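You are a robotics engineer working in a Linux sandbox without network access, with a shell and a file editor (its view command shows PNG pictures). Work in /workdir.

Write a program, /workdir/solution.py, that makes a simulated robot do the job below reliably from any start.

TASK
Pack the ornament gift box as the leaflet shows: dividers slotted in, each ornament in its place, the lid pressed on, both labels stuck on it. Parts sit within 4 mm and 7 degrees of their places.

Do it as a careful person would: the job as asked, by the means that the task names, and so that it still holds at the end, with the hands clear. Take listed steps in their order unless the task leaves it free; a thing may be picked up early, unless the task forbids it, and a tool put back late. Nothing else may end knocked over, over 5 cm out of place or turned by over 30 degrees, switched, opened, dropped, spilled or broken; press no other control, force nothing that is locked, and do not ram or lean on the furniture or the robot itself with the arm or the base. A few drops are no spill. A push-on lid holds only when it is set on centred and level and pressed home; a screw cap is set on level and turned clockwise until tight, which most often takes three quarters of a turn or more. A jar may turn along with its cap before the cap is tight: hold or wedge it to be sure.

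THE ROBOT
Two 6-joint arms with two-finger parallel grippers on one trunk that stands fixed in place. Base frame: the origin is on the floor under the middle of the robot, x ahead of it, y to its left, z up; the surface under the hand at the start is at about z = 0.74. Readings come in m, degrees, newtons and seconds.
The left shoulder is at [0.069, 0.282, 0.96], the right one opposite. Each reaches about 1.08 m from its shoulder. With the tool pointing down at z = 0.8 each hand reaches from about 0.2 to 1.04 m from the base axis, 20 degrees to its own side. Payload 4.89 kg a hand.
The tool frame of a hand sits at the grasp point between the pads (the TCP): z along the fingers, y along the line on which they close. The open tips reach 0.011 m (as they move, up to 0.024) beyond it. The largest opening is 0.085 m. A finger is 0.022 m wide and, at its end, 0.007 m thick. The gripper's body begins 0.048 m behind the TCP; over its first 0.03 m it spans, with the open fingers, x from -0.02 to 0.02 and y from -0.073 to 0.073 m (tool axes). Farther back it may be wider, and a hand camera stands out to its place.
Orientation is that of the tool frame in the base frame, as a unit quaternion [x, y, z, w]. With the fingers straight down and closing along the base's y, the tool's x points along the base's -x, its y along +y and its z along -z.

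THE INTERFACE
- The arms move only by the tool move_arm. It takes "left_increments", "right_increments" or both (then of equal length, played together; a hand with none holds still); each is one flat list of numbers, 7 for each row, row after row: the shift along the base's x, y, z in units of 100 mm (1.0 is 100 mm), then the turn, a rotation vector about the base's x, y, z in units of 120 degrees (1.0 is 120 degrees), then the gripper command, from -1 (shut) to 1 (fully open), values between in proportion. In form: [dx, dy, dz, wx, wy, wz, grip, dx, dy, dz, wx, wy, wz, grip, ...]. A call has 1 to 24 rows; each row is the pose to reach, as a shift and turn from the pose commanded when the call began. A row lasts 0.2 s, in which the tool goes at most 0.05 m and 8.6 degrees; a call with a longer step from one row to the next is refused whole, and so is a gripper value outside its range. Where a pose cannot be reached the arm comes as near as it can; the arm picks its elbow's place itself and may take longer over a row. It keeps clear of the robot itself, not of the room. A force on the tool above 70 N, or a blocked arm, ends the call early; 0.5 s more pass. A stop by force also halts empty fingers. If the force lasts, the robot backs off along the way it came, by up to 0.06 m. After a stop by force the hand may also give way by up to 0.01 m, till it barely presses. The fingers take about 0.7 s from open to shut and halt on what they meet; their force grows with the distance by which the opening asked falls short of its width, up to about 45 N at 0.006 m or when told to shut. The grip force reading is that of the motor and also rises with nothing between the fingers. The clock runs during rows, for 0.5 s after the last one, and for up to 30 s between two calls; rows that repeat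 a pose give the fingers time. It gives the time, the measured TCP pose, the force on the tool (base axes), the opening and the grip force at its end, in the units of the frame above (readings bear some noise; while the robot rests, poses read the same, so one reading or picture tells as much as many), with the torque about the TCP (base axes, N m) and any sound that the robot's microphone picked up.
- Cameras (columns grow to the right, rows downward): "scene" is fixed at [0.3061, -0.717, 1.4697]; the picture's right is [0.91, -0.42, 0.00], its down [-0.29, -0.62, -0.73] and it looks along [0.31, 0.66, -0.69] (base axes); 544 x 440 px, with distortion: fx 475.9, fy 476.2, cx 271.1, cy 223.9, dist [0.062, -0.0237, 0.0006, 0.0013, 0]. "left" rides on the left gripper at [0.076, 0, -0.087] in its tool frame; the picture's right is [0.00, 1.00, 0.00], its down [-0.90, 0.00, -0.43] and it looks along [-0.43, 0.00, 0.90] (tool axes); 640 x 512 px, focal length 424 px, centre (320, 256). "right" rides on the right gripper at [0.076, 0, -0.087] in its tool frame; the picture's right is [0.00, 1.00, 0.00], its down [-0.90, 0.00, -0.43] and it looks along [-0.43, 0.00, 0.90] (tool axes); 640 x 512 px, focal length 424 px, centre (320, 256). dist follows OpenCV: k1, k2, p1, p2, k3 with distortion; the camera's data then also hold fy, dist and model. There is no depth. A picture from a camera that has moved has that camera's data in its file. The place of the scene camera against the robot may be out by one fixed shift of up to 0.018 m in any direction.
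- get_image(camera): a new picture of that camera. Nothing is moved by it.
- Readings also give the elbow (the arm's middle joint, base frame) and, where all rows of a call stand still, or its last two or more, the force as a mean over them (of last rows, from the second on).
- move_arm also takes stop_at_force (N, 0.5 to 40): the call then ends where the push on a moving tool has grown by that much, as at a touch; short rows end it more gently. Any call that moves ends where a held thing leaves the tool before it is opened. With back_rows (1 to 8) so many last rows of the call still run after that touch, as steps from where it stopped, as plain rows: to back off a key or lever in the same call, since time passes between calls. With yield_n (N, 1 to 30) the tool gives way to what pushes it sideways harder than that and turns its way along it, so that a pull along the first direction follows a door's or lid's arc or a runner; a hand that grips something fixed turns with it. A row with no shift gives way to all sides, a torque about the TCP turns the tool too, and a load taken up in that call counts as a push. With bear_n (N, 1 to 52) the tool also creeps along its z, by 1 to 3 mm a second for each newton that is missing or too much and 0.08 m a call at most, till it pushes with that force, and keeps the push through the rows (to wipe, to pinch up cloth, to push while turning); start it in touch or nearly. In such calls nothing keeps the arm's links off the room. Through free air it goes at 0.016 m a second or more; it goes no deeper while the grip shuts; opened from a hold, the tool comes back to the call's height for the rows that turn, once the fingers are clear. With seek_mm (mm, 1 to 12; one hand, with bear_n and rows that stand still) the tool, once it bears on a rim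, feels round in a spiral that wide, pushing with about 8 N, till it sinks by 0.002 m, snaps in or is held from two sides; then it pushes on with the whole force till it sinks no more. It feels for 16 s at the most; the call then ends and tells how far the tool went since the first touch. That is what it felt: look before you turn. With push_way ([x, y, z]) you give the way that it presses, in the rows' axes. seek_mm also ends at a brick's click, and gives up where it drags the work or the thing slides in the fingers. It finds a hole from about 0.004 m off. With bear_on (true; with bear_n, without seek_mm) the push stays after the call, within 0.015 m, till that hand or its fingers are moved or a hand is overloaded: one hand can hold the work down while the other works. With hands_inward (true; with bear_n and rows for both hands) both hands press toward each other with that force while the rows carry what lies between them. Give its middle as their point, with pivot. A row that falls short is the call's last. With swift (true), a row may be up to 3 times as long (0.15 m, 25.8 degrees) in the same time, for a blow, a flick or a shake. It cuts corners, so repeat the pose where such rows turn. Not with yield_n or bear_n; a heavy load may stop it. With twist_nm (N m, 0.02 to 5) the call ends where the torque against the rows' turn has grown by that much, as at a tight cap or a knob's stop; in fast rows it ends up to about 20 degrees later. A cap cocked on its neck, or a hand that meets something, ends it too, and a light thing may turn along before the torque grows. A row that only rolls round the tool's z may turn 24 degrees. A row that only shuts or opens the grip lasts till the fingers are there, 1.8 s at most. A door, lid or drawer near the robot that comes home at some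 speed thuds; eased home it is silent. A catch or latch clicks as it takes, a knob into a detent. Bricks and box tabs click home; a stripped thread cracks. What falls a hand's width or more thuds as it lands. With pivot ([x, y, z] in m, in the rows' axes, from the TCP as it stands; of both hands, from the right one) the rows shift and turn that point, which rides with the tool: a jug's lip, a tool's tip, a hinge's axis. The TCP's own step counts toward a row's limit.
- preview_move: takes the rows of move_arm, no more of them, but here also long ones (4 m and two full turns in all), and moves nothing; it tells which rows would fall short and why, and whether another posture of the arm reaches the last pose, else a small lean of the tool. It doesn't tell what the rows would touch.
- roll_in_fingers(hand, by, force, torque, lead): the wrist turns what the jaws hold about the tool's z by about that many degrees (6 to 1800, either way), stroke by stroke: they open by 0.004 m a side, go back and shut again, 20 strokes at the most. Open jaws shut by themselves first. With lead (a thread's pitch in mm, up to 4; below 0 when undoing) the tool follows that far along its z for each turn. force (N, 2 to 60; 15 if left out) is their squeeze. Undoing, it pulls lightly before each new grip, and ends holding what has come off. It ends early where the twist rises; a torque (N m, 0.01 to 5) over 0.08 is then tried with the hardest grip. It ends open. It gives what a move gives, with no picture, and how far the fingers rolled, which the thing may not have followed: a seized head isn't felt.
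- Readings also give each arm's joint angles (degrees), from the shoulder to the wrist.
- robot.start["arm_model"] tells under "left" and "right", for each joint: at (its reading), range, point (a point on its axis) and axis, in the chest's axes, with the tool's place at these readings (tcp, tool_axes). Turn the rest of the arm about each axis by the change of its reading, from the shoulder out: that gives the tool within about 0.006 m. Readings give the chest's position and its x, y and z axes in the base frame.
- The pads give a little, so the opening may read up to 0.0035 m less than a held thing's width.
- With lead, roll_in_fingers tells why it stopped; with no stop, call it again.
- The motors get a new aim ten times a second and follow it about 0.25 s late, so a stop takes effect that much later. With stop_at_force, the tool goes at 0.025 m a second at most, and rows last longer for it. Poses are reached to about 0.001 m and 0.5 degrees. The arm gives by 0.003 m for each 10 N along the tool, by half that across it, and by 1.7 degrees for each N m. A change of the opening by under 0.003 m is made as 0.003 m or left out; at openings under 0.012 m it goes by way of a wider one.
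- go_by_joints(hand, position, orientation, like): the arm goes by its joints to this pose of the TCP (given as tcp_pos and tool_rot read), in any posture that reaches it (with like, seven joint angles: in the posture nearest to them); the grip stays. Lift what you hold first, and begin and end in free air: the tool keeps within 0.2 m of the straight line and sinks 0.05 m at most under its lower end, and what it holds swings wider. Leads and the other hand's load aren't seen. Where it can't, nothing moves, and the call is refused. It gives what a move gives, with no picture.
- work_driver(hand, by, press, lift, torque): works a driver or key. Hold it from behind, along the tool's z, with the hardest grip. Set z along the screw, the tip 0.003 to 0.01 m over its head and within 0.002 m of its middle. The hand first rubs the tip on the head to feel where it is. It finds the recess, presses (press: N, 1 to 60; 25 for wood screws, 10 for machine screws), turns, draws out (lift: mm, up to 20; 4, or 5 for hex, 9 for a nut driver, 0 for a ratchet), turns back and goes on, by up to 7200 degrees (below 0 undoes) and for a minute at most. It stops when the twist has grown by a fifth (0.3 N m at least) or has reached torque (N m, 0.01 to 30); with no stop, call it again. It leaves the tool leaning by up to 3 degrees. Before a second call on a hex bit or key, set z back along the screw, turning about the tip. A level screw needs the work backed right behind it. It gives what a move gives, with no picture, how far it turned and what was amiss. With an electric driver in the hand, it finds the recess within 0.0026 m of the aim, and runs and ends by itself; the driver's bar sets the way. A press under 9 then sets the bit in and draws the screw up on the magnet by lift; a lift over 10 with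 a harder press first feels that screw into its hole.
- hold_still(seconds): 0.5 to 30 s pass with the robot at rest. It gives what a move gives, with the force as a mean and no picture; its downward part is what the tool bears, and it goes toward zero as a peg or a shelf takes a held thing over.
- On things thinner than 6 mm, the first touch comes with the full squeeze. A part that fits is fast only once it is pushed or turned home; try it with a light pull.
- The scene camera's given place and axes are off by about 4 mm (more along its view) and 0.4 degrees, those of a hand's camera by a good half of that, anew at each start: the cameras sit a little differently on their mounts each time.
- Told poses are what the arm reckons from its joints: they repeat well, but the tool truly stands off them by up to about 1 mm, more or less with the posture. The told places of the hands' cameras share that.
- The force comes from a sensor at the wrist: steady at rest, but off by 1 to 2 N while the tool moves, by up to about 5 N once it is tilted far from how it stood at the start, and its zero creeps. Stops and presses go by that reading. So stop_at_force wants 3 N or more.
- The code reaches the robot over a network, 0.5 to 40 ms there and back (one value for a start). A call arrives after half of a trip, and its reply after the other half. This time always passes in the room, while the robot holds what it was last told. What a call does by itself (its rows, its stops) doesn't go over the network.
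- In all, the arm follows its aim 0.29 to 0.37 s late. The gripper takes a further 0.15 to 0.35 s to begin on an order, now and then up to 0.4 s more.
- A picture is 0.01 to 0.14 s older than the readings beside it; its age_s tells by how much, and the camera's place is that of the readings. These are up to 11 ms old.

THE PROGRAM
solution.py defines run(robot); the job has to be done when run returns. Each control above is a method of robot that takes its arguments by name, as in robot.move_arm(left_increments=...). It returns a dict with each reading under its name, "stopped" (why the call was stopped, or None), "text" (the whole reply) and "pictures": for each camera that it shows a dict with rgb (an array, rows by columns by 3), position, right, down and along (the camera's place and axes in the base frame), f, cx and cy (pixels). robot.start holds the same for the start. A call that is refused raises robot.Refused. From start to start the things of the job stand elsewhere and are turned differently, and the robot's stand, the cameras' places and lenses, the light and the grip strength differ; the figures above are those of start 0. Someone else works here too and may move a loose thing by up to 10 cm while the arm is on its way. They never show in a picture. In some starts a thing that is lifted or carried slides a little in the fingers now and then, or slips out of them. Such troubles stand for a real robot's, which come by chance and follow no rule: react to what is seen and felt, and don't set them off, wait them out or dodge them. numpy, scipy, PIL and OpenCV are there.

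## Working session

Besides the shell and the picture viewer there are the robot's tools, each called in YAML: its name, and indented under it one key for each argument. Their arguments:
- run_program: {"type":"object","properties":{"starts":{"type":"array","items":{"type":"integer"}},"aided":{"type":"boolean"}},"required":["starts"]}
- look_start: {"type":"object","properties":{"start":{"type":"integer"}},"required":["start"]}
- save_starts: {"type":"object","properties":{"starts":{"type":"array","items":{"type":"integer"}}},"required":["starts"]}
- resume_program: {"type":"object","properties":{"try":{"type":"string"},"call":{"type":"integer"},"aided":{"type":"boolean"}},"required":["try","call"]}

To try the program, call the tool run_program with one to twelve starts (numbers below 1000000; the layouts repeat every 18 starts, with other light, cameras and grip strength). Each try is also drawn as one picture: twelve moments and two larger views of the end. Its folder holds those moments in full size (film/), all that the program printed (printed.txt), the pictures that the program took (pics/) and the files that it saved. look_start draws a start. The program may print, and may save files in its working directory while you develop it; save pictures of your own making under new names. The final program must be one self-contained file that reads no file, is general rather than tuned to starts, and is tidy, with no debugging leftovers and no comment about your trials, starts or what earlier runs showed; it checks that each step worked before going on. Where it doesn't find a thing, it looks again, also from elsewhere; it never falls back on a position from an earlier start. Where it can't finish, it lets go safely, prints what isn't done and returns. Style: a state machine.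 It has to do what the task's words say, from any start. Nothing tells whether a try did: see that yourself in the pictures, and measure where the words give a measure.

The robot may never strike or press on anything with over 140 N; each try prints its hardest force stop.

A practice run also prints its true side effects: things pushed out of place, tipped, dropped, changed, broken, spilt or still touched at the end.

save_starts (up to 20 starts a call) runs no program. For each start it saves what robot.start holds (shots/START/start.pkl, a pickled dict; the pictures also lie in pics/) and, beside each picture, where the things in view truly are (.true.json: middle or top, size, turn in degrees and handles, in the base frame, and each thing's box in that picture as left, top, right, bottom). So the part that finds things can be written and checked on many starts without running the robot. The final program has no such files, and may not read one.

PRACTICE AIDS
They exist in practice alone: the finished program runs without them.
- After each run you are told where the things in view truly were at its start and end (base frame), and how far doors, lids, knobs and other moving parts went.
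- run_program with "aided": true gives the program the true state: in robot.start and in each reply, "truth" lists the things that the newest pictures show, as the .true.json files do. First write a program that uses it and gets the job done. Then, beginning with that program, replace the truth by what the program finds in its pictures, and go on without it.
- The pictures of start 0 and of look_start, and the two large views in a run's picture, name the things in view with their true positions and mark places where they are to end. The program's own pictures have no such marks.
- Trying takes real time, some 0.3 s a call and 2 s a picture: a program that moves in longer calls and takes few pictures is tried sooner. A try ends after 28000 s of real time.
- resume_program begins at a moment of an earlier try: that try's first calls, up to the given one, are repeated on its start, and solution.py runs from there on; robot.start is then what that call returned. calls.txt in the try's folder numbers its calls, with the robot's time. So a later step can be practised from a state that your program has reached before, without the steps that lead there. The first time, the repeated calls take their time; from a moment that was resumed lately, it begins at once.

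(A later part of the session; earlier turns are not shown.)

```bash
cd /workdir && cat src/55_ornament.py
```

```text
@dataclass
class Push:
    """A push across a cell, in millimetres: with the back of the shut fingers, or with one pad of the open hand."""
    start: float            # y of the pushing face, as far back as the walls allow
    end: float
    height: float = 3.0     # of the finger tip over the tray's floor
    opening: float = 0.0
    lean: float = 0.0


@dataclass
class Way:
    """How one kind of ornament is handled, in millimetres. The cells leave no room for the fingers
    round its place, so it is set down beside it and pushed, or let go from a little higher.
    As they let go, the fingers may each spring some 3 mm wider than they are told to."""
    width: float            # between the pads
    squeeze: float          # the opening asked for
    release: float
    depth: float            # of the finger tips beyond its middle
    along: tuple            # places along it where it can be gripped
    down_y: float           # where it is set down
    drop: float = 0.0
    push: Push = None


WAYS = {
    "cone": Way(29.6, 26.6, 32, 5, (-4,), 32, push=Push(51.5, 39.3)),
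    "yarn": Way(31, 23, 37, 4, (0,), 33.5, push=Push(51.5, 40.8)),
    "gold": Way(35, 32, 37, 4.5, (0,), 60.3, drop=28),
    "red": Way(35, 32, 37, 4.5, (0,), 60.3, drop=28),
    "cinnamon": Way(28, 24, 31, 5, (0, 15, -15, 28, -28), 46.3, push=Push(30.5, 47.9)),
    "sprig": Way(25, 22, 31.5, 4.5, (0, -12, 12), 31.3, drop=16, push=Push(45, 34.7, 21, 65, 12)),
}
CAP_TILT = 48.5       # a little less than in the leaflet: the cap's weight rolls the ball on
SQUARE = 0.77         # the least squareness at which a cap's direction can be told well


class Ornament(Step):
    """Puts one ornament of a kind in its place: x, y (mm) and yaw in the tray."""
    vital = False

    def __init__(self, bench, name, kind, x, y, yaw):
        super().__init__(bench, name)
        self.kind, self.shape, self.way = kind, SHAPES[kind], WAYS[kind]
        self.place_in_tray = (x * MM, y * MM, self.shape.rest, yaw)
        self.thing = self.view = None
        self.cap = self.berries = None      # the directions of a bauble's cap, and of berries that are not on top
        self.ready = True       # whether it lies in such a way that it may go straight to the tray
        self.doubted = None     # a place that the slanting look did not confirm, so it is looked at from above again
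        self.lying = None       # where it is thought to lie in its cell
        self.home = None        # where in the tray a bauble is to stay: rolling it nearer would turn its cap too far
        self.remedy = self.pushed_to = None

    # ---- finding it

    def measure(self, views, frame, any_way=False, **plays):
        """Its frame near a rough one; None if nothing fits there."""
        turns = {"cone": np.arange(0, 360, 45), "sprig": (0, 180)}.get(self.kind, (0,)) if any_way else (0,)
        pitches = {"cone": (-80, -40, 0, 35)}.get(self.kind, (-25, 0, 25)) if plays.get("pitch_play") else (0,)
        share, frame = max((fit_ornament(views, self.kind, frame.moved((0, 0, turned, 0, pitch)), **plays)
                            for turned in turns for pitch in pitches), key=lambda fit: fit[0])
        if self.kind == "sprig" and not frame.pitch:
            berries, by_berries = match_berries(views, frame)
            frame = by_berries if berries > 0.6 else frame
        return frame if share > 0.5 else None

    def find(self):
        bench = self.bench
        likely = [t for t in bench.things if t.kind == self.kind
                  or (SHAPES[t.kind].colour == self.shape.colour and t.blur > 0.3)]
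        if not likely:
            return State.SEARCH
        wanted = min(likely, key=lambda t: (t.kind != self.kind) + length(t.frame.pos - bench.tray.pos))
        bench.things.remove(wanted)
        self.view = bench.look_at(wanted.frame.pos)
        bench.note(self.view)
        near = [t for t in bench.things if t.kind == self.kind and length(t.frame.pos - wanted.frame.pos) < 0.04]
        if not near:
            return State.FIND
        self.thing = min(near, key=lambda t: t.blur + length(t.frame.pos - wanted.frame.pos))
        start = self.view.on_level(self.view.project(self.thing.frame.pos), TABLE + 0.002 + self.shape.rest)
        may_have_fallen = self.visits[State.RECOVER] or self.doubted is not None or bench.is_over_tray(start)
        if may_have_fallen and self.find_askew(start, 0.04):
            return self.examine()
        frame = self.measure([self.view], Frame(start, self.thing.frame.yaw), True, z_play=0.3)
        if frame is None:
            bench.things.remove(self.thing)
            return State.FIND
        self.thing.frame = frame
        return self.examine()

    def search(self):
        return self.examine() if self.find_askew(self.bench.tray.pos, 0.16) else super().search()

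    def lies_flat(self, frame):
        return frame.pos[2] < TABLE + self.shape.rest + 0.012 and abs(frame.pitch) < 15

    def find_askew(self, point, reach):
        """Looks from all round for one that is tipped or on top of other things, near a point. True if there is one."""
        bench = self.bench
        views = bench.look_round(point, 30 * self.visits[State.FIND])
        others = [t for t in bench.things if SHAPES[t.kind].colour != self.shape.colour]
        for spotted in spot_in_space(views, self.shape, point) if len(views) > 1 else ():
            if length(flat(spotted.pos - point)) > reach or any(t.covers(spotted.pos) for t in others):
                continue
            slope_shows = self.kind not in BALLS + ("cone",) * bench.is_over_tray(spotted.pos)
            frame = self.measure(views, spotted, True, z_play=5, pitch_play=30 * slope_shows)
            if frame and not self.lies_flat(frame) and bench.is_ornament(frame.pos, views[0]):
                self.view, self.thing = bench.look_at(frame.pos), Thing(self.kind, frame)
                self.forget_at(frame)
                bench.things.append(self.thing)
                return True
        return False

    def forget_at(self, frame):
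        """Strikes what has been noted of its colour at a frame off the list of loose things."""
        self.bench.things = [t for t in self.bench.things if SHAPES[t.kind].colour != self.shape.colour
                             or not Thing(self.kind, frame).covers(t.frame.pos)]

    def examine(self):
        """Sees which way up it lies, now that it is found, and tells what is to be done with it."""
        frame = self.thing.frame
        self.berries = berry_side(self.view, frame) if self.kind == "sprig" and self.lies_flat(frame) else None
        self.cap, self.ready = None, self.berries is None and self.lies_flat(frame)
        if self.move and self.ready and self.is_near_place(frame):
            self.lying, self.pushed_to = frame, None
            return State.CHECK
        if self.kind in BAUBLES:
            self.cap, self.ready = self.look_for_cap()
        return State.PICK

    def is_near_place(self, frame):
        """Whether it has fallen into its cell in such a way that it can be brought to its place there."""
        along, across, turned = self.error(frame)
        set_down = self.way.down_y - abs(self.place_in_tray[1]) / MM
        rolls = 7 * (self.kind in BALLS)
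        return abs(along) < 8 + rolls and abs(across - set_down / 2) < abs(set_down) / 2 + 5 + rolls and abs(turned) < 15

    def look_for_cap(self):
        """The direction of a bauble's cap, from above or else from the sides, and whether it was seen squarely.
        The direction is None if the cap does not show."""
        bench, arm, views, centre = self.bench, self.bench.arm, [self.view], self.thing.frame.pos

        def look_from(yaws, slant):
            """Adds a picture from that side. False if there is none, or if the ball is hidden in it."""
            nonlocal centre
            pose = next(bench.viewpoints(arm, centre, 0.17, slant, yaws), None)
            if not (pose and self.can_go(arm, pose)):
                return False
            bench.travel(arm, pose, rest=2)
            view = arm.look()
            if share_on([view], [view.colours[self.shape.colour]], centre + 0.8 * self.shape.points) < 0.5:
                return False
            views.append(view)
            centre = (self.measure(views, self.thing.frame, z_play=3) or self.thing.frame).pos
            return True

        def confirmed_cap():
            """A cap that the last picture shows near the ball's edge counts only if a square look shows it too."""
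            cap = find_cap(views[-1], self.kind, centre)
            if cap is None or squareness(views[-1], centre, cap) > SQUARE:
                return cap
            look_from(bearing(-cap) + span(30, 15), min(np.degrees(np.arccos(cap[2])), 63))
            return find_cap(max(views, key=lambda view: squareness(view, centre, cap)), self.kind, centre)

        found, low = confirmed_cap(), (0.0, None)
        for yaw in arm.outward(centre) + np.array([0, 80, 155, -155, -80]):
            if found is None and low[0] < 0.2 and look_from(yaw + span(15, 15), 63):
                found, low = confirmed_cap(), find_low_cap(views, centre)
        if found is None:
            return low[1] if low[0] > 0.06 else None, False
        return found, any(squareness(view, centre, found) > SQUARE for view in views)

    # ---- choosing a grip

    def holding(self, twist, lean=(0.0, 0.0, 0.0), along=0.0, depth=None):
        depth = self.way.depth if depth is None else depth
        return Hold(tips_at((along * MM, 0.0, 0.0), twist, lean, self.way.width * MM).backed(-depth * MM))

    def upright_grips(self, arm, frame, cap):
        """Picks after which the hand can put it straight down in the tray, each with its hold."""
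        if cap is not None:
            first = np.cross(cap, (1.0, 0.01, 0.0) if cap[2] > 0.99 else UP)
            for angle, twist in itertools.product(range(0, 360, 15), (0, 180)):
                across = turn(cap * angle) @ first / length(first)
                hold = self.holding(twist)
                axes = np.column_stack([np.cross(across, cap), across, cap]) @ turn([0.0, -CAP_TILT, 0.0])
                pick = pose_from(frame.pos + axes @ hold.tool.pos, axes @ hold.tool.axes, 0.0)
                if length(pick.lean) < 58 and abs(across[2]) < 0.3:
                    yield arm.unwound(pick), hold
        else:
            for along, twist in itertools.product(self.way.along, (0, 180)):
                hold = self.holding(twist, along=along)
                for yaw in range(0, 360, 15) if self.kind in BALLS else (0,):
                    yield hold.pose(arm, frame.moved((0, 0, yaw))), hold

    def openings(self):
        return 2 * self.shape.half[1] + np.array([0.016, 0.008])

    def set_down(self, turned=0.0):
        x, y, z, yaw = self.place_in_tray
        return self.bench.in_tray((x, np.sign(y) * self.way.down_y * MM, z + self.way.drop * MM, yaw + turned))

    def plan_direct(self, frame, cap):
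        bench = self.bench
        clutter = bench.clutter(self.thing, max(TABLE, frame.pos[2] - self.shape.rest))
        for arm in bench.nearer_first(frame.pos):
            room, moves, ends = bench.room(arm), [], {}
            blocks = np.vstack([room, clutter])
            for (pick, hold), turned in itertools.product(self.upright_grips(arm, frame, cap),
                                                          (0, 180) if self.kind == "cinnamon" else (0,)):
                put = hold.pose(arm, self.set_down(turned))
                key = tuple(np.r_[put.pos, put.yaw].round(4))
                if key not in ends:
                    around = [put.shifted(y * heading(put.yaw + 90)) for y in (-0.035, 0.035)]
                    ends[key] = bench.is_free(arm, around + [put.at_height(CRUISE)], 0.03, room)
                for opening in self.openings() if ends[key] else ():
                    gap = self.grasp_gap(arm, pick, opening, self.way.width * MM, blocks)
                    if gap >= 0:
                        turns = abs(pick.yaw - arm.outward(pick.pos)) + abs(put.yaw - arm.outward(put.pos))
                        cost = 0.00002 * turns + 0.3 * abs(hold.tool.pos[0]) - opening - min(gap, 0.006)
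                        moves.append((cost, len(moves), Move(arm, pick, opening, hold, turn=turned), put))
                        break
            for _, _, move, put in sorted(moves)[:6]:
                if self.can_go(arm, move.pick.backed(0.05), put.at_height(CRUISE)):
                    return move
        return None

    def any_grips(self):
        """All grips with which it can be moved, the plainest first: the hold as the fingers come down and as it
        is set down, the opening that this takes in addition, and how far a finger may give way on the table."""
        if self.berries is not None:        # taken with a lean to one side and set down with one to the other, it rolls
            side = self.berries @ self.thing.frame.axes
            for along, twist in itertools.product(self.way.along, (0, 180)):
                yield self.holding(twist, -32 * side, along, 1), self.holding(twist, 28 * side, along, 1), 0.0, 0.004
        leans = [np.zeros(3)] + [size * heading(way) for size in (12, 22, 32, 40, 48) for way in range(0, 360, 30)]
        twists = range(0, 360, 30) if self.kind in BALLS else (0, 180)
        styles = (0, 7, 0), (0, 4, 0), (0, 0, 0), (25, 3, 0), (-25, 3, 0), (45, 2, 0), (-45, 2, 0), (0, -1, 5.5)
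        for skew, depth, give in styles:
            for lean, along, twist in itertools.product(leans, self.way.along, twists):
                if not ((skew or depth > 4) and self.kind in BALLS):
                    yield (self.holding(twist + skew, lean, along, depth),
                           self.holding(twist, lean @ spin(skew), along, depth),
                           0.036 * np.tan(np.radians(abs(skew))), give * MM)

    def plan_aside(self):
        """A move to a free place on the table; if it can be, one from where it can be taken straight to the tray."""
        bench, frame, width = self.bench, self.thing.frame, self.way.width * MM
        clutter = bench.clutter(self.thing, max(TABLE, frame.pos[2] - self.shape.rest))
        spots = bench.free_spots()
        spots = spots[:3] + spots[3::max(1, len(spots) // 8)]
        arms = [(arm, np.vstack([bench.room(arm), clutter]), np.vstack([bench.room(arm), bench.clutter(self.thing)]))
                for arm in bench.nearer_first(frame.pos)]
        halfway = None
        for (taking, hold, wider, give), (arm, here, there) in itertools.product(self.any_grips(), arms):
            pick = taking.pose(arm, frame)
            holds = [self.holding(0, (pitch, 0.0, 0.0)) for pitch in (0, 18, -45)] if self.kind in BALLS else [hold]
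            if self.cap is not None:
                least = 0.35 if halfway else min(0.35, self.cap[2] - 0.03)
                holds = [held for held in holds if held.tool.axes[2] @ pick.axes.T @ self.cap > least]
            fitting = (opening for opening in self.openings() + wider
                       if self.grasp_gap(arm, pick.backed(give), opening, width, here) >= 0)
            opening = holds and arm.joints(pick) and next(fitting, None)
            if not opening or not self.can_go(arm, pick.backed(0.05)):
                continue
            near_spots = [spot for spot in spots if abs(arm.outward(spot)) < 60]
            for held, spot, yaw in itertools.product(holds, near_spots, span(135, 45)):
                aside = Frame(spot + self.shape.rest * UP, arm.outward(spot) + yaw - held.tool.yaw)
                put = held.pose(arm, aside)
                cap = None if self.cap is None else put.axes @ pick.axes.T @ self.cap
                if (self.grasp_gap(arm, put.backed(1.2 * give), self.way.release * MM + 0.004, width, there) >= 0
                        and self.can_go(arm, pick.backed(0.05), put.backed(0.05))):
                    halfway = halfway or Move(arm, pick, opening, held, aside)
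                    if cap is not None and cap[2] < 0.35:
                        break
                    if self.plan_direct(aside, cap):
                        return Move(arm, pick, opening, held, aside)
        return halfway

    # ---- moving it

    def pick(self):
        planned = self.thing.frame
        direct = self.ready or (self.berries is None and self.visits[State.SET_ASIDE] > 3)
        move = (direct and self.plan_direct(planned, self.cap)) or self.plan_aside()
        if move is None:
            return State.MAKE_ROOM
        self.move = move
        view = self.hover()
        frame = self.measure([self.view, view], planned, z_play=3) or planned
        again = self.measure([view], frame, z_play=0.01)
        moved = again is None or length(again.pos - frame.pos) > 0.003 or length(flat(frame.pos - planned.pos)) > 0.005
        if moved and (self.doubted is None or length(planned.pos - self.doubted) > 0.002):
            self.doubted = planned.pos
            self.bench.note(view)
            return State.FIND
        frame = frame if self.ready and self.kind not in BALLS else replace(planned, pos=frame.pos)
        move.pick = Hold.of(planned, move.pick).pose(move.arm, frame)
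        reach = self.shape.half[0] - self.shape.half[1]
        self.come_down()
        self.take(self.way.squeeze * MM, (0.018, 0.036), np.linspace((-reach, 0, 0), (reach, 0, 0), 5), 0.02)
        self.bench.things.remove(self.thing)
        self.lift()
        return State.SET_ASIDE if move.aside else State.PLACE

    def roll(self, frame, shift, yaws):
        """Rolls it by a level shift, under finger tips at one of these yaws. False if the arms cannot do it."""
        top = frame.pos + self.shape.rest * UP - shift / 2
        hold_tray = self.bench.is_over_tray(frame.pos) and self.kind not in BALLS
        return any(self.drag(top, yaw, 2 * shift, hold_tray, self.thing) for yaw in yaws)

    def make_room(self):
        frame, reach = self.thing.frame, self.shape.half[0] - self.shape.half[1]
        spine = frame.place(corners((-reach / 2, reach / 2), (0,), (0,)))
        body = frame.place(self.shape.points[::5])
        for shift in self.roomy_shifts(body, spine, self.bench.clutter(self.thing), 0.021)[:12]:
            if self.roll(frame, shift, bearing(shift) + np.array([0, 90])):
                self.thing.frame = replace(frame, pos=frame.pos + shift)
                return State.FIND
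        raise Trouble("no arm can take it")

    def set_aside(self):
        bench, move, arm = self.bench, self.move, self.move.arm
        put = move.hold.pose(arm, move.aside)
        bench.travel(arm, put.raised(0.035))
        if not arm.holds:
            raise Trouble("it has slipped out of the fingers")
        arm.touch(put, 4)
        arm.grip(self.way.release * MM + 0.004)
        arm.go(put.backed(0.05), step=0.012, rest=0)
        bench.things.append(Thing(self.kind, move.aside))
        return State.FIND

    def place(self):
        move, arm = self.move, self.move.arm
        if move.aside:
            return State.SET_ASIDE
        view = self.show_tray(move.hold.pose(arm, self.set_down(move.turn)).at_height(CRUISE - 0.02))
        expected = move.hold.frame(arm.actual)
        share, frame = fit_ornament([view], self.kind, expected, yaw_play=0.3, z_play=0.01)
        slide = expected.local(frame.pos)[0]
        if share > 0.8 and abs(slide) > 0.005 and self.kind not in BAUBLES:
            move.hold = Hold.of(Frame(expected.place((slide, 0, 0)), expected.yaw), arm.actual)
        put = move.hold.pose(arm, self.set_down(move.turn))
        arm.go(put.at_height(RIM + 0.045), rest=0)
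        return self.lower(put)

    def lower(self, put):
        """Sets it down in its cell and draws the hand out."""
        arm = self.move.arm
        if arm.touch(put, 4) and arm.pose.pos[2] > put.pos[2] + (0.005 if self.way.drop else 0.012):
            raise Trouble("it met something on the way down")
        arm.grip(self.way.release * MM)
        arm.go(put.at_height(RIM + 0.04), step=0.008, rest=0)
        self.lying, self.pushed_to = self.set_down().moved((0, 0, 0, -self.way.drop)), None
        return State.CHECK

    # ---- bringing it to its exact place

    def error(self, frame):
        """How far a frame is from its place: along the cell and outward (mm), and turned (degrees)."""
        goal = self.bench.in_tray(self.place_in_tray)
        along, across, _ = (frame.pos - goal.pos) @ spin(self.bench.tray.yaw) / MM
        turned = 0.0 if self.kind in BALLS else wrap(frame.yaw - goal.yaw, 180 if self.kind == "cinnamon" else 360)
        return along, across * np.sign(self.place_in_tray[1]), turned

    def see_in_cell(self, arm=None):
        """Measures the tray anew, and then its frame where it is thought to lie; None if it is not there."""
        bench = self.bench
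        for _ in range(4):
            view = bench.look_at(self.lying.pos + 0.3 * flat(bench.tray.pos - self.lying.pos), 0.25, arm)
            before = bench.tray
            if bench.track_tray(view):
                break
            bench.refind_tray(bench.arm)
            self.lying = Frame(bench.tray.place(before.local(self.lying.pos)),
                               self.lying.yaw + bench.tray.yaw - before.yaw)
        else:
            raise Trouble("the tray cannot be measured")
        bench.note(view)
        frame = self.measure([view], self.lying, z_play=0.01)
        if (frame is None or length(frame.pos - self.lying.pos) > 0.02
                or (self.kind == "sprig" and berry_side(view, frame) is not None)):
            return None
        return frame

    def check(self):
        bench = self.bench
        frame = self.lying = self.lying and self.see_in_cell(self.move.arm)
        if frame is None:
            return State.FIND
        self.forget_at(frame)
        along, across, turned = self.error(frame)
        self.remedy = self.choose_remedy(along, across, turned)
        if self.remedy:
            return State.CORRECT
        bench.packed.append((self.kind, self.place_in_tray))
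        distance, goal = np.hypot(along, across), bench.in_tray(self.place_in_tray).pos
        near = goal + (frame.pos - goal) * 2 / max(distance, 2)
        self.home = bench.tray.local(near if distance < 4.5 else self.set_down().pos)
        self.judge(distance, turned)
        return State.DONE

    def behind(self, across):
        """How much farther from its place it lies than where it is set down, in millimetres."""
        push = self.way.push
        return (across + abs(self.place_in_tray[1]) / MM - self.way.down_y) * np.sign(push.start - push.end)

    def choose_remedy(self, along, across, turned):
        """The method that mends these errors; None if they are small, or if nothing more can be done."""
        push, tries = self.way.push, self.visits[State.CORRECT]
        if push is None or tries > 8:
            return None
        room_for_fingers = not self.way.drop and -3 < self.behind(across) < 13
        if room_for_fingers and (self.behind(across) > 3 or abs(along) > 2.2 or abs(turned) > 6) and tries < 6:
            return self.shift
        if across * np.sign(push.start - push.end) > 1.8:
            return self.push
        if self.kind in BALLS and np.hypot(along, across) > 3 and tries < 5:
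            return self.roll_back
        return None

    def correct(self):
        return self.remedy()

    def roll_back(self):
        """Rolls a ball that has gone astray under the push back to where it was set down."""
        shift = flat(self.set_down().pos - self.lying.pos)
        if not self.roll(self.lying, shift, [self.bench.tray.yaw + 90]):
            raise Trouble("no arm can roll it")
        self.lying, self.pushed_to = replace(self.lying, pos=self.lying.pos + shift), None
        return State.CHECK

    def shift(self):
        """Takes it again where it lies and sets it down in line with its place."""
        move, arm = self.move, self.move.arm
        _, across, turned = self.error(self.lying)
        move.hold = self.holding(round(move.hold.tool.yaw / 180) * 180, along=min(self.way.along, key=abs))
        put = move.hold.pose(arm, self.set_down(move.turn))
        offset = self.bench.tray.local(self.lying.pos) - self.bench.tray.local(self.set_down().pos)
        pick = replace(put, yaw=put.yaw + turned).shifted(
            self.bench.tray.axes @ (offset * (1, self.behind(across) > 0, 0)))
        self.bench.travel(arm, pick.at_height(RIM + 0.04), opening=self.way.release * MM, rest=3)
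        if arm.touch(pick, 5) and arm.pose.pos[2] > pick.pos[2] + 0.004:
            raise Trouble("the fingers met something beside it")
        arm.squeeze(self.way.squeeze * MM, arm.pose)
        arm.go(pick.raised(0.003), put.raised(0.003), step=0.002)
        return self.lower(put)

    def push(self):
        """Pushes it across its cell, at a slant if it is off line; a further push makes up what is still missing."""
        arm, push = self.move.arm, self.way.push
        x, y, _, yaw = self.place_in_tray
        direction, (along, across, _) = np.sign(push.end - push.start), self.error(self.lying)
        end = push.end if self.pushed_to is None else self.pushed_to - across
        start = push.start + 1.5 * direction * min(self.visits[State.RECOVER], 2)
        if not push.opening:
            start = direction * max(direction * start, direction * (end + across) - 3)
        meets = np.clip(end + across, *sorted((start, end)))
        remaining = np.sign(along) * max(abs(along) - 0.4 * abs(across), 0.0)
        outward = np.sign(y) * heading(self.bench.tray.yaw + 90)

        def pose(face, off_line):
            at = self.bench.in_tray((x + (off_line + self.way.along[0] * np.cos(np.radians(yaw))) * MM,
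                                     np.sign(y) * face * MM, push.height * MM, 0))
            down = self.move.hold.tool.yaw + self.set_down(self.move.turn).yaw
            hand = arm.unwound(tips_at(at.pos, down, push.lean * direction * outward, push.opening * MM))
            sideways = hand.axes[:, 1] * np.sign(hand.axes[:, 1] @ outward) * direction
            return hand.shifted(sideways * MM * (push.opening / 2 if push.opening else -13))

        first, last = pose(start, along), pose(end - direction, remaining)
        self.bench.travel(arm, first.backed(0.045), opening=push.opening * MM, rest=4)
        if arm.touch(first, 5) and arm.pose.pos[2] > first.pos[2] + 0.004:
            raise Trouble("the fingers met something beside it")
        arm.go(pose(meets, along), pose(end, remaining), step=0.001)
        arm.go(last, last.backed(0.05), step=0.012, rest=0)
        self.lying, self.pushed_to = self.lying.moved((*(-across * outward[:2]), 0)), end
        return State.CHECK

    def recover(self):
        """What has slipped out is first looked for under the hand, and on top of what is packed."""
        arm = self.bench.arm
        slipped, below = arm.load is not None and not arm.holds, at_height(arm.actual.pos, TABLE + self.shape.rest)
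        state = super().recover()
        if not slipped:
            return state
        self.lying, tray = None, self.bench.tray.pos
        with suppress(Trouble):
            self.bench.note(self.bench.look_at(below, 0.32))
        points = [below] * (length(below - tray) > 0.08) + [tray] * (length(below - tray) < 0.3)
        return self.examine() if any(self.find_askew(point, 0.16) for point in points) else State.FIND


class Straighten(Step):
    """Rolls a bauble back that has rolled away, as it landed or while the rest was packed."""
    vital = False

    def __init__(self, bench, bauble):
        super().__init__(bench, f"straightening {bauble.name}")
        self.bauble = bauble

    def find(self):
        bench, bauble = self.bench, self.bauble
        if (bauble.kind, bauble.place_in_tray) not in bench.packed:
            return State.DONE
        bauble.lying, bauble.flaw = bench.in_tray(bauble.place_in_tray), None
        return State.CHECK

    def way_back(self):
        return flat(self.bench.tray.place(self.bauble.home) - self.bauble.lying.pos)

    def check(self):
        bench, bauble = self.bench, self.bauble
        bauble.lying = bauble.lying and bauble.see_in_cell(bauble.move.arm)
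        if bauble.lying is None:
            bench.packed.remove((bauble.kind, bauble.place_in_tray))
            bauble.over = False
            return State.WAIT
        distance = length(bauble.error(bauble.lying))
        if (length(self.way_back()) > 0.0018 or distance > 3) and self.visits[State.CORRECT] < 3:
            return State.CORRECT
        self.flaw = "its cap may point the wrong way" if bauble.cap is None else None
        self.judge(distance, 0.0)
        return State.DONE

    def correct(self):
        if not self.bauble.roll(self.bauble.lying, self.way_back(), [self.bench.tray.yaw + 90]):
            raise Trouble("no arm can roll it")
        return State.CHECK
```

```bash
cd /workdir && cat src/27_ornaments.py src/50_steps.py
```

```text
# ------------------------------------------------------------------ seeing ornaments

@dataclass
class Shape:
    """An ornament as a body of revolution about its own x, lying on its side."""
    colour: str
    profile: list          # (place along x, radius) in millimetres
    rest: float            # height of its middle over what it lies on
    rough: bool = None     # tells it from the other round thing of its colour
    gaps: float = 0.0      # size of the gaps between its coloured parts

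    @cached_property
    def points(self):
        angles = np.radians(np.arange(0, 360, 10))
        return MM * np.array([(s, r * np.cos(a), r * np.sin(a)) for s, r in self.profile for a in angles])

    @property
    def half(self):
        return self.points.max(0)


def ball(radius):
    return [(radius * np.cos(a), radius * np.sin(a)) for a in np.radians(np.arange(0, 181, 10))]


SHAPES = {
    "red": Shape("red", ball(17.5), 0.0175, False),
    "gold": Shape("gold", ball(17.5), 0.0175, False),
    "yarn": Shape("red", ball(16.5), 0.016, True),
    "cone": Shape("gold", [(-19.5, 6), (-14.5, 13), (-6.5, 15.5), (1.5, 14), (10.5, 9), (17.5, 2)],
                  0.0148, True, 0.008),
    "cinnamon": Shape("brown", [(-50, 13), (50, 13)], 0.012, gaps=0.011),
    "sprig": Shape("green", [(-48, 5), (-36, 12), (0, 14), (28, 13), (40, 5)], 0.014, gaps=0.007),
    "bow": Shape("red", ball(22.5), 0.04, True, 0.006),
}
BERRIES = MM * np.array([(-19.3, 3.4, 11), (-1.5, 4.2, 11), (5.1, -7.3, 11), (17.8, 3.2, 11), (24.3, 3.5, 11)])
SPECKS = {"brown": 0.003, "gold": 0.0013}       # size of the stray bits of these colours on the tray
SIZE_PLAY = 0.5                                 # by how many millimetres a silhouette may seem too large or small
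BAUBLES = ("red", "gold")
BALLS = BAUBLES + ("yarn",)


@dataclass(eq=False)
class Thing:
    kind: str
    frame: Frame
    blur: float = 1.0      # the less, the better it was seen

    def covers(self, point):
        """Whether a point lies within its outline, as seen from above."""
        return (np.abs((point - self.frame.pos) @ spin(self.frame.yaw)) <= SHAPES[self.kind].half)[:2].all()

    def extent(self):
        """Points round its outline."""
        half = SHAPES[self.kind].half
        return self.frame.place(corners((-half[0], 0, half[0]), (-half[1], half[1]), (0.0,)))


def disc(size):
    return cv2.getStructuringElement(cv2.MORPH_ELLIPSE, (int(size) | 1,) * 2)


def solid(view, shape, point, tipped=False):
    """The mask of a shape's colour, with its gaps filled as is right for a thing at that point.
    A cone that is tipped shows much of its dark core."""
    mask = view.colours[shape.colour].astype(np.uint8)
    if shape.colour in SPECKS:
        mask = cv2.morphologyEx(mask, cv2.MORPH_OPEN, disc(SPECKS[shape.colour] * view.scale(point)))
    if tipped and shape is SHAPES["cone"]:
        mask |= cv2.dilate(mask, disc(0.024 * view.scale(point))) & view.colours["dark"]
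    return cv2.morphologyEx(mask, cv2.MORPH_CLOSE, disc(max(shape.gaps, 0.002) * view.scale(point)))


def is_rough(view, point):
    """Whether a round thing shows dark gaps all over."""
    offsets = 0.011 * view.scale(point) * np.dstack(np.meshgrid(*[span(1, 0.05)] * 2))
    patch = cv2.GaussianBlur(np.log(view.sample(view.rgb[..., 0], view.project(point) + offsets) + 10), (0, 0), 1)
    return np.median(cv2.morphologyEx(patch, cv2.MORPH_BLACKHAT, disc(9))) > 0.01


def stencil(shape, yaw, cell):
    """A kernel that gives the share of a shape that is coloured, less half that of its surround."""
    offsets = span(shape.half[0] + 0.012, cell)
    local = np.dstack([*np.meshgrid(offsets, offsets, indexing="ij"), np.zeros((len(offsets),) * 2)]) @ spin(yaw)
    places, radii = MM * np.array(sorted(shape.profile)).T
    inside = np.abs(local[..., 1]) < np.interp(local[..., 0], places, radii, left=-1, right=-1) - MM
    margin, around = (cv2.dilate(inside.astype(np.uint8), disc(2 * w / cell)) > 0 for w in (0.005, 0.01))
    around &= ~margin
    return (inside / inside.sum() - 0.5 * around / around.sum()).astype(np.float32)


def level_grid(xs, ys, z):
    return np.dstack([*np.meshgrid(xs, ys, indexing="ij"), np.full((len(xs), len(ys)), z)])


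def spot_in_plan(plan, grid, shape, cell):
    """Score and frame of each place where the plan of a colour, drawn on a grid, shows a shape."""
    yaws = np.arange(0, 180, 7.5) if shape.half[0] > 0.03 else [0.0]
    scores = np.array([cv2.filter2D(plan, -1, stencil(shape, yaw, cell)) for yaw in yaws])
    best = scores.max(0)
    return [(best[i, j], Frame(grid[i, j], float(yaws[scores[:, i, j].argmax()])))
            for i, j in np.argwhere((best > 0.5) & (best == cv2.dilate(best, disc(0.02 / cell))))]


def spot_in_space(views, shape, point, cell=0.002):
    """Frames round a point, at any height, where pictures from several sides agree on a shape; the plainest first."""
    masks, found = [solid(view, shape, point, True).astype(np.float32) for view in views], []
    for z in TABLE + shape.rest + np.arange(0, 0.056, 0.004):
        grid = level_grid(point[0] + span(0.17, cell), point[1] + span(0.17, cell), z)
        seen = np.array([view.sees(grid) for view in views])
        shares = np.array([view.sample(mask, view.project(grid)) for view, mask in zip(views, masks)])
        plan = ((shares * seen).sum(0) / np.maximum(seen.sum(0), 2)) ** 2
        found += spot_in_plan(plan.astype(np.float32), grid, shape, cell)
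    frames = []
    for _, frame in sorted(found, key=lambda f: -f[0]):
        if all(length(frame.pos - other.pos) > 0.027 for other in frames):
            frames.append(frame)
    return [frame for frame in frames if shape.rough is None
            or np.mean([shape.rough == is_rough(view, frame.pos) for view in views]) > 0.5]


def spot_ornaments(view, level=TABLE + 0.017, cell=0.002):
    """All that looks like an ornament in a picture, the plainest first."""
    rows, columns = view.clear.shape
    covered = view.on_level(corners((0, columns), (0, rows), (0,))[:, :2], level)
    low, high = np.maximum(covered.min(0)[:2], (0.15, -0.75)), np.minimum(covered.max(0)[:2], (1.3, 0.8))
    grid = level_grid(np.arange(low[0], high[0], cell), np.arange(low[1], high[1], cell), level)
    pixels = view.project(grid)
    seen, found = view.lookup(view.clear, pixels), []
    for kind, shape in SHAPES.items():
        mask = solid(view, shape, view.on_level(view.centre, level)).astype(np.float32)
        for score, frame in spot_in_plan(view.sample(mask, pixels) * seen, grid, shape, cell):
            if shape.rough is None or shape.rough == is_rough(view, frame.pos):
                found.append((score, Thing(kind, frame)))
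    things = []
    for _, thing in sorted(found, key=lambda f: -f[0]):
        if all((np.abs(t.frame.local(thing.frame.pos)) > SHAPES[t.kind].half + 0.006).any() for t in things):
            thing.blur = length(view.pos - thing.frame.pos) + (not view.sees(thing.extent()).all())
            things.append(thing)
    return things


def depth_outside(mask):
    """For each pixel, how far it lies outside the mask; negative inside."""
    outside, inside = (cv2.distanceTransform(m, cv2.DIST_L2, cv2.DIST_MASK_PRECISE) for m in (1 - mask, mask))
    return cv2.GaussianBlur(np.where(mask > 0, 0.5 - inside, outside - 0.5), (0, 0), 1)


def silhouette(view, points, count=90):
    """Points at even steps along the outline that a convex body shows."""
    pixels = view.project(points)
    ring = cv2.convexHull(pixels.astype(np.float32), returnPoints=False)[:, 0]
    ring = np.r_[ring, ring[0]]
    run = np.r_[0, np.cumsum(np.linalg.norm(np.diff(pixels[ring], axis=0), axis=1))]
    steps = np.linspace(0, run[-1], count, endpoint=False)
    return np.column_stack([np.interp(steps, run, values) for values in points[ring].T])


def fit_ornament(views, kind, frame, yaw_play=50.0, z_play=1.0, pitch_play=0.0):
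    """Fits an ornament's silhouette: the share of it that agrees, and its frame.
    The plays tell by how many degrees and millimetres the given frame may be out."""
    plays = np.array([play for play in (50.0, 50.0, yaw_play, z_play, pitch_play, SIZE_PLAY) if play])
    shape, start, change = SHAPES[kind], frame, np.zeros(len(plays))
    maps = [depth_outside(solid(view, shape, frame.pos, pitch_play or frame.pitch)) / (MM * view.scale(frame.pos))
            for view in views]
    stiffness = np.repeat(1 / plays, 8) / 8 ** 0.5
    for loss, scale in (("soft_l1", 2.0), ("soft_l1", 1.0), ("cauchy", 1.0), ("cauchy", 1.0)):
        rims = [silhouette(view, frame.place(shape.points)) for view in views]
        rims = [frame.local(rim[view.sees(rim)]) for view, rim in zip(views, rims)]

        def errors(x):
            moved = start.moved(x[:-1])
            parts = [map_coordinates(m, v.project(moved.place(rim)).T[::-1], order=1, mode="nearest") - x[-1]
                     for v, m, rim in zip(views, maps, rims)]
            return np.concatenate(parts + [stiffness * np.repeat(x, 8)])

        result = least_squares(errors, change, loss=loss, f_scale=scale, ftol=1e-3)
        change, frame = result.x, start.moved(result.x[:-1])
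    misses = np.abs(result.fun[:-len(stiffness)])
    filled = share_on(views, [depths < 0 for depths in maps], frame.place(0.6 * shape.points))
    return filled * (misses < 1 + shape.gaps / 0.005).sum() / max(len(misses), 30), frame


def match_berries(views, frame):
    """The share of a sprig's berries that show where they should, and the frame in which they do."""
    maps = [cv2.GaussianBlur(v.colours["red"].astype(np.float32), (0, 0), 0.0015 * v.scale(frame.pos)) for v in views]
    best = (0.0, frame)
    for reach, step, yaws in ((0.012, 0.0015, np.r_[span(12, 3), 180 + span(12, 3)]), (0.002, 0.0005, span(3, 0.5))):
        heights = span(reach / 3, step) if len(views) > 1 else (0.0,)
        spots = best[1].pos + corners(span(reach, step), span(reach, step), heights)
        for yaw in best[1].yaw + yaws:
            berries = spots[:, None] + BERRIES @ spin(yaw).T
            score = np.mean([v.sample(m, v.project(berries)).mean(1) for v, m in zip(views, maps)], 0)
            if score.max() > best[0]:
                best = (float(score.max()), Frame(spots[score.argmax()], float(yaw)))
    return best


def berry_side(view, frame):
    """The level direction in which a sprig's berries point; None if they are on top."""
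    if match_berries([view], frame)[0] > 0.65:
        return None
    spots = corners(span(0.03, MM), span(0.018, MM), (0.005,))
    red = view.lookup(view.colours["red"], view.project(frame.place(spots)))
    return heading(frame.yaw + (90 if spots[red, 1].sum() > 0 else -90))


def sphere_points(count=3000):
    heights, angles = np.linspace(-1, 1, count), np.arange(count) * np.pi * (3 - 5 ** 0.5)
    return np.column_stack([np.sqrt(1 - heights ** 2) * wave(angles) for wave in (np.cos, np.sin)] + [heights])


def squareness(view, centre, ways):
    """The cosine between some directions from a point and that to the camera."""
    return ways @ (view.pos - centre) / length(view.pos - centre)


def find_cap(view, kind, centre):
    """The direction from a bauble's middle to its cap; None unless the cap shows in front of the ball."""
    ways = sphere_points()
    ways = ways[squareness(view, centre, ways) > 0.45]
    bare = view.colours["silver"] & ~view.colours[SHAPES[kind].colour]
    spot = disc(0.0085 * view.scale(centre)).astype(np.float32)
    shares = cv2.filter2D(bare.astype(np.float32), -1, spot / spot.sum())
    score = view.lookup(shares, view.project(centre + 0.019 * ways))
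    score *= view.lookup(bare, view.project(centre + 0.0175 * ways))
    if score.max() < 0.55:
        return None
    way = ways[score > score.max() - 0.05].mean(0)
    return way / length(way)


def find_low_cap(views, centre):
    """The score and direction of a cap on the underside, where it stands out light against the ball's shadow."""
    ways = sphere_points()
    ways = ways[(ways[:, 2] > -0.68) & (ways[:, 2] < -0.4)]
    score = -0.1 * (ways[:, 2] + 0.65)
    for view in views:
        sight = (view.pos - centre) / length(view.pos - centre)
        radial = ways - np.outer(ways @ sight, sight)
        radial /= np.linalg.norm(radial, axis=1, keepdims=True)

        def lightness(radius, angles):
            points = [centre + radius * radial @ turn(angle * sight) for angle in angles]
            return np.log(view.sample(view.smooth, view.project(points)).mean(-1) + 10)

        cap = lightness(0.0192, span(8, 4))
        beside = np.minimum(*lightness(0.0192, (-21, 21)))
        bump = np.minimum(cap - lightness(0.023, span(8, 4)), cap - beside).clip(0, 0.3).mean(0)
        score += (bump - 0.02) * np.interp(np.abs(ways @ sight - 0.1), (0.4, 0.65), (1, 0))
    return score.max(), ways[score.argmax()]


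# ------------------------------------------------------------------ the steps of the job

class State(Enum):
    FIND = "find"           # measure the part from close by
    SEARCH = "search"       # look over the whole table again
    PICK = "pick"
    MAKE_ROOM = "make_room"  # drag it to where the fingers can get round it
    SET_ASIDE = "set_aside"  # put it down where it can be taken in a better way
    HAND_OVER = "hand_over"
    PLACE = "place"
    CHECK = "check"
    CORRECT = "correct"
    RECOVER = "recover"
    WAIT = "wait"           # for an earlier step, which has to be done again
    DONE = "done"


@dataclass
class Move:
    """How a part is to be taken and held; with `aside`, it goes there instead of to its place."""
    arm: Arm
    pick: Pose
    opening: float
    hold: Hold
    aside: Frame = None
    turn: float = 0.0       # of a part that fits both ways round


class Step:
    """One step of the leaflet. Each state is a method that returns the next state."""
    vital = True            # the later steps make no sense without it

    def __init__(self, bench, name):
        self.bench, self.name = bench, name
        self.move = None
        self.over = False
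        self.flaw = None    # what is amiss with it although it is over
        self.visits = Counter()

    def search(self):
        self.bench.survey()
        for view in self.bench.views:
            self.bench.note(view)
        return State.FIND

    def recover(self):
        arm = self.bench.arm
        if arm.pose.pos[2] < CRUISE - 0.03:
            arm.retreat(arm.pose.backed(0.05))
        if arm.load is not None and arm.holds:
            return State.PLACE
        arm.load = None
        return State.CHECK

    def judge(self, distance, angle):
        """Notes it if the part is too far from its place, in millimetres or degrees."""
        if distance > 4 or abs(angle) > 7:
            self.flaw = f"it seems to be {distance:.0f} mm and {abs(angle):.0f} degrees off its place"

    def let_go(self):
        for arm in self.bench.arms.values():
            if arm.load is not None and arm.holds:
                self.put_down(arm)

    def put_down(self, arm):
        """Puts what an arm holds on a bare part of the table."""
        bench = self.bench
        hold = Hold.of(Frame(arm.pose.pos, 0.0), arm.pose)
        blocks = np.vstack([bench.room(arm), bench.clutter()[1:]])
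        for spot, yaw in itertools.product(bench.free_spots(), sorted(span(180, 30), key=abs)):
            low = hold.pose(arm, Frame(spot + 0.026 * UP, yaw))
            if bench.is_free(arm, [low], arm.opening + 0.01, blocks) and self.can_go(arm, low.at_height(CRUISE)):
                bench.travel(arm, low.at_height(CRUISE))
                arm.touch(low, 4)
                arm.grip(arm.opening + 0.01)
                arm.go(arm.pose.backed(0.05), step=0.012)
                return
        raise Trouble("there is no room to put it down")

    def grasp_gap(self, arm, pick, opening, width, blocks):
        """How freely a hand can come down to a pick and close there."""
        return min(clearance(blocks, arm.spheres(pose, fingers)) for pose, fingers in (
            (pick, opening), (pick, width), (pick.backed(0.02), opening), (pick.backed(0.05), OPEN)))

    def can_go(self, arm, *goals):
        """Whether an arm can go to these poses one after the other."""
        path = [arm.pose]
        for goal in goals:
            way = self.bench.route(arm, goal, self.bench.room(arm), path[-1])
            if way is None:
                return False
            path += way
        return True

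    def hover(self):
        """Takes the open hand to just over the pick, and a picture from there."""
        self.bench.travel(self.move.arm, self.move.pick.backed(0.05), opening=OPEN, rest=2)
        return self.move.arm.look()

    def come_down(self):
        """Goes on from `hover` to the pick."""
        arm, pick = self.move.arm, self.move.pick
        arm.grip(self.move.opening)
        arm.go(pick.backed(0.035), rest=0)
        if arm.touch(pick, 6) and length(arm.pose.pos - pick.pos) > 0.0045:
            raise Trouble("the fingers met something on the way down")

    def take(self, squeeze, widths, points, radius):
        """Grips the part, which has spheres of that radius round its points."""
        arm = self.move.arm
        arm.squeeze(squeeze, self.move.pick)
        if not arm.holds and squeeze - 0.003 > widths[0]:
            arm.squeeze(squeeze - 0.0032, self.move.pick)
        if not (arm.holds and widths[0] < arm.opening < widths[1]):
            found = arm.opening
            arm.grip(self.move.opening)
            raise Trouble(f"the fingers closed to {found / MM:.1f} mm")
        arm.load = self.move.hold.load(points, radius)

    def lift(self):
        arm, pick = self.move.arm, self.move.pick
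        arm.go(pick.backed(0.06 if arm.joints(pick.backed(0.06)) else 0.05), step=0.012, rest=0)

    def show_tray(self, pose, **options):
        """Carries the part to a pose over the tray and measures the tray from there."""
        arm = self.move.arm
        self.bench.travel(arm, pose, rest=2, **options)
        if not arm.holds:
            raise Trouble("it has slipped out of the fingers")
        view = arm.look()
        if not self.bench.track_tray(view):
            arm.go(pose.shifted(-0.05 * heading(pose.yaw)), rest=2)
            behind = arm.look()
            arm.go(pose)
            if not self.bench.track_tray(view, behind):
                self.bench.refind_tray(arm)
                raise Trouble("the tray was not where it had been")
        return view

    def roomy_shifts(self, body, spine, blocks, reach):
        """Level shifts of a body of points that leave more room round some point of its spine; the best first."""
        blocks = blocks[blocks[:, 2] + blocks[:, 14] + blocks[:, 15] > body[:, 2].min() + 0.003]
        body = np.c_[body, np.zeros(len(body))]

        def room(shift):
            return min(0.055, max(clearance(blocks, np.r_[point + shift, 0.0][None]) for point in spine))

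        least, shifts = min(clearance(blocks, body), 0.0) - 0.0015, []
        for way in bearing(spine[-1] - spine[0]) + np.arange(0, 360, 15):
            for distance in np.arange(0.004, reach, 0.004):
                shift = distance * heading(way)
                if clearance(blocks, body + np.r_[shift, 0.0]) < least:
                    break
                shifts.append((room(shift) - 0.1 * distance, shift))
        return [shift for gain, shift in sorted(shifts, key=lambda s: -s[0]) if gain > room(0.0)]

    def drag(self, point, yaw, stroke, hold_tray, but=None):
        """Sets the shut finger tips down at a point, on a thing or behind it, and draws them sideways so that it
        slides or rolls along. False if the arms cannot do it."""
        bench = self.bench
        for lean, arm, twist in itertools.product((0, 20), bench.nearer_first(point), (0, 180)):
            blocks = np.vstack([bench.room(arm), bench.clutter(but)[1:]])
            start = arm.unwound(tips_at(point, yaw + twist, lean * heading(arm.outward(point))))
            path = [start.raised(0.003).shifted(share * stroke) for share in np.linspace(0, 1, 8)]
            if not (bench.is_free(arm, path + [path[0].raised(0.02)], 0.0, blocks)
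                    and self.can_go(arm, start.raised(0.025))):
                continue
            holding = hold_tray and self.holding_tray(arm, [path[0], path[-1], path[-1].raised(0.05)])
            if holding is None:
                continue
            bench.travel(arm, start.raised(0.025), opening=0.0, rest=3)
            arm.touch(start.raised(-0.006), 3, step=0.002)
            if holding:
                bench.travel(arm.partner, holding.raised(0.01), arm.pose, opening=0.0, rest=3)
                self.press(arm.partner)
            arm.wipe(stroke, 4)
            if holding:
                arm.partner.follow(holding.raised(0.05), step=0.01)
            bench.arm = arm
            return True
        return False

    def draw_tray_from(self, point):
        """Slides the tray a little away from a point beside it. False if there is no room for that."""
        bench, tray = self.bench, self.bench.tray
        inward = np.clip(tray.local(point), (-0.11, -0.08, 0), (0.11, 0.08, 0)) - flat(tray.local(point))
        body = tray.place(corners(span(0.112, 0.014), span(0.082, 0.0137), (-0.035,)))
        blocks = np.vstack([bench.clutter(but=tray)[1:], bench.leaflet_block()])
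        for distance, way in itertools.product((0.035, 0.018), (0, 30, -30, 55, -55)):
            stroke = distance * heading(tray.yaw + bearing(inward) + way)
            if clearance(blocks, np.c_[body + stroke, np.zeros(len(body))]) > 0.006:
                for cell in tray.place(corners((0.0,), (-0.04, 0.04), (FLOOR - RIM,))):
                    if self.drag(cell - stroke / 2, tray.yaw + 90, stroke, False):
                        bench.tray = replace(tray, pos=tray.pos + stroke)
                        return True
        return False

    def holding_tray(self, arm, poses):
        """A pose in which the other hand has its finger tips on the tray's rim, clear of an arm at these poses."""
        bench, other = self.bench, arm.partner
        blocks = np.vstack([bench.room(other, pose) for pose in poses] + [bench.clutter()])
        rim = np.vstack([corners((-0.1105, 0.1105), (-0.04, 0.04), (0.0,)),
                         corners((-0.085, 0.0, 0.085), (-0.0805, 0.0805), (0.0,))])
        points = sorted(bench.tray.place(rim), key=lambda point: length(point - other.park.pos))
        for lean, point, yaw in itertools.product((0, 20), points, span(135, 45)):
            inward = heading(bearing(poses[0].pos - point))
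            pose = other.unwound(tips_at(point, other.outward(point) + yaw, lean * inward))
            if (bench.is_free(other, [pose.raised(0.01), pose.raised(0.05)], 0.0, blocks)
                    and bench.route(other, pose.raised(0.01), blocks, other.park)):
                return pose
        return None

    def press(self, arm):
        """Leans the finger tips on what is under them, with some 15 N."""
        if not arm.touch(arm.pose.raised(-0.02), 8, step=0.002):
            raise Trouble("the fingers met nothing to press on")
        arm.follow(arm.pose.raised(-0.0065), step=0.0015, rest=4)

    def feel_top(self, arm, point, yaw, force):
        """Presses on a point with shut fingers: how much higher than expected it was found."""
        pose = arm.unwound(tips_at(point, yaw))
        self.bench.travel(arm, pose.raised(0.025), opening=0.0, rest=3)
        met = arm.touch(pose.raised(-0.009), force)
        height = arm.actual.pos[2] - pose.pos[2] if met else -np.inf
        arm.go(pose.raised(0.025), rest=0)
        return height


class Survey(Step):
    """Finds what stands on the table, and each hand camera's error on its mount."""

    def __init__(self, bench):
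        super().__init__(bench, "looking over the table")

    def find(self):
        bench = self.bench
        earlier = bench.views if self.visits[State.FIND] % 2 == 0 else []
        bench.survey()
        views = earlier + bench.views
        tray_score, tray = find_tray(views)
        leaflet_score, leaflet = find_leaflet(views)
        dispenser_score, dispenser = find_dispenser(views)
        rack_score, rack = find_rack(views, RACK, tray) if tray else (0.0, None)
        if tray_score < 0.19 or min(leaflet_score, dispenser_score, rack_score) < 0.11:
            return State.FIND
        bench.tray, bench.leaflet, bench.dispenser, bench.rack = tray, leaflet, dispenser, rack
        bench.left_wall = find_left_wall(views)
        for view in bench.views:
            bench.note(view)
        return State.CHECK

    def check(self):
        bench = self.bench
        for arm in bench.arms.values():
            views = []
            for side, height in ((-80, 0.19), (-80, 0.06), (80, 0.06), (80, 0.19)):
                yaw = arm.outward(bench.tray.pos) + side
                bench.travel(arm, Pose(bench.tray.pos + height * UP - 0.03 * heading(yaw), yaw), opening=OPEN, rest=2)
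                views.append(arm.look())
            shares, frames = zip(*(fit_at_any_depth(view, TRAY_FINE, bench.tray) for view in views))
            mount, frame, error = calibrate(views, TRAY_FINE, frames)
            if min(shares) < max(0.4, 0.6 - 0.05 * self.visits[State.CHECK]) or error > 0.5 or length(mount[:3]) > 15:
                bench.refind_tray(arm)
                return State.CHECK
            arm.mount, bench.tray = mount, frame
        Lid(bench).measure()
        return State.DONE

    def recover(self):
        return State.FIND
```

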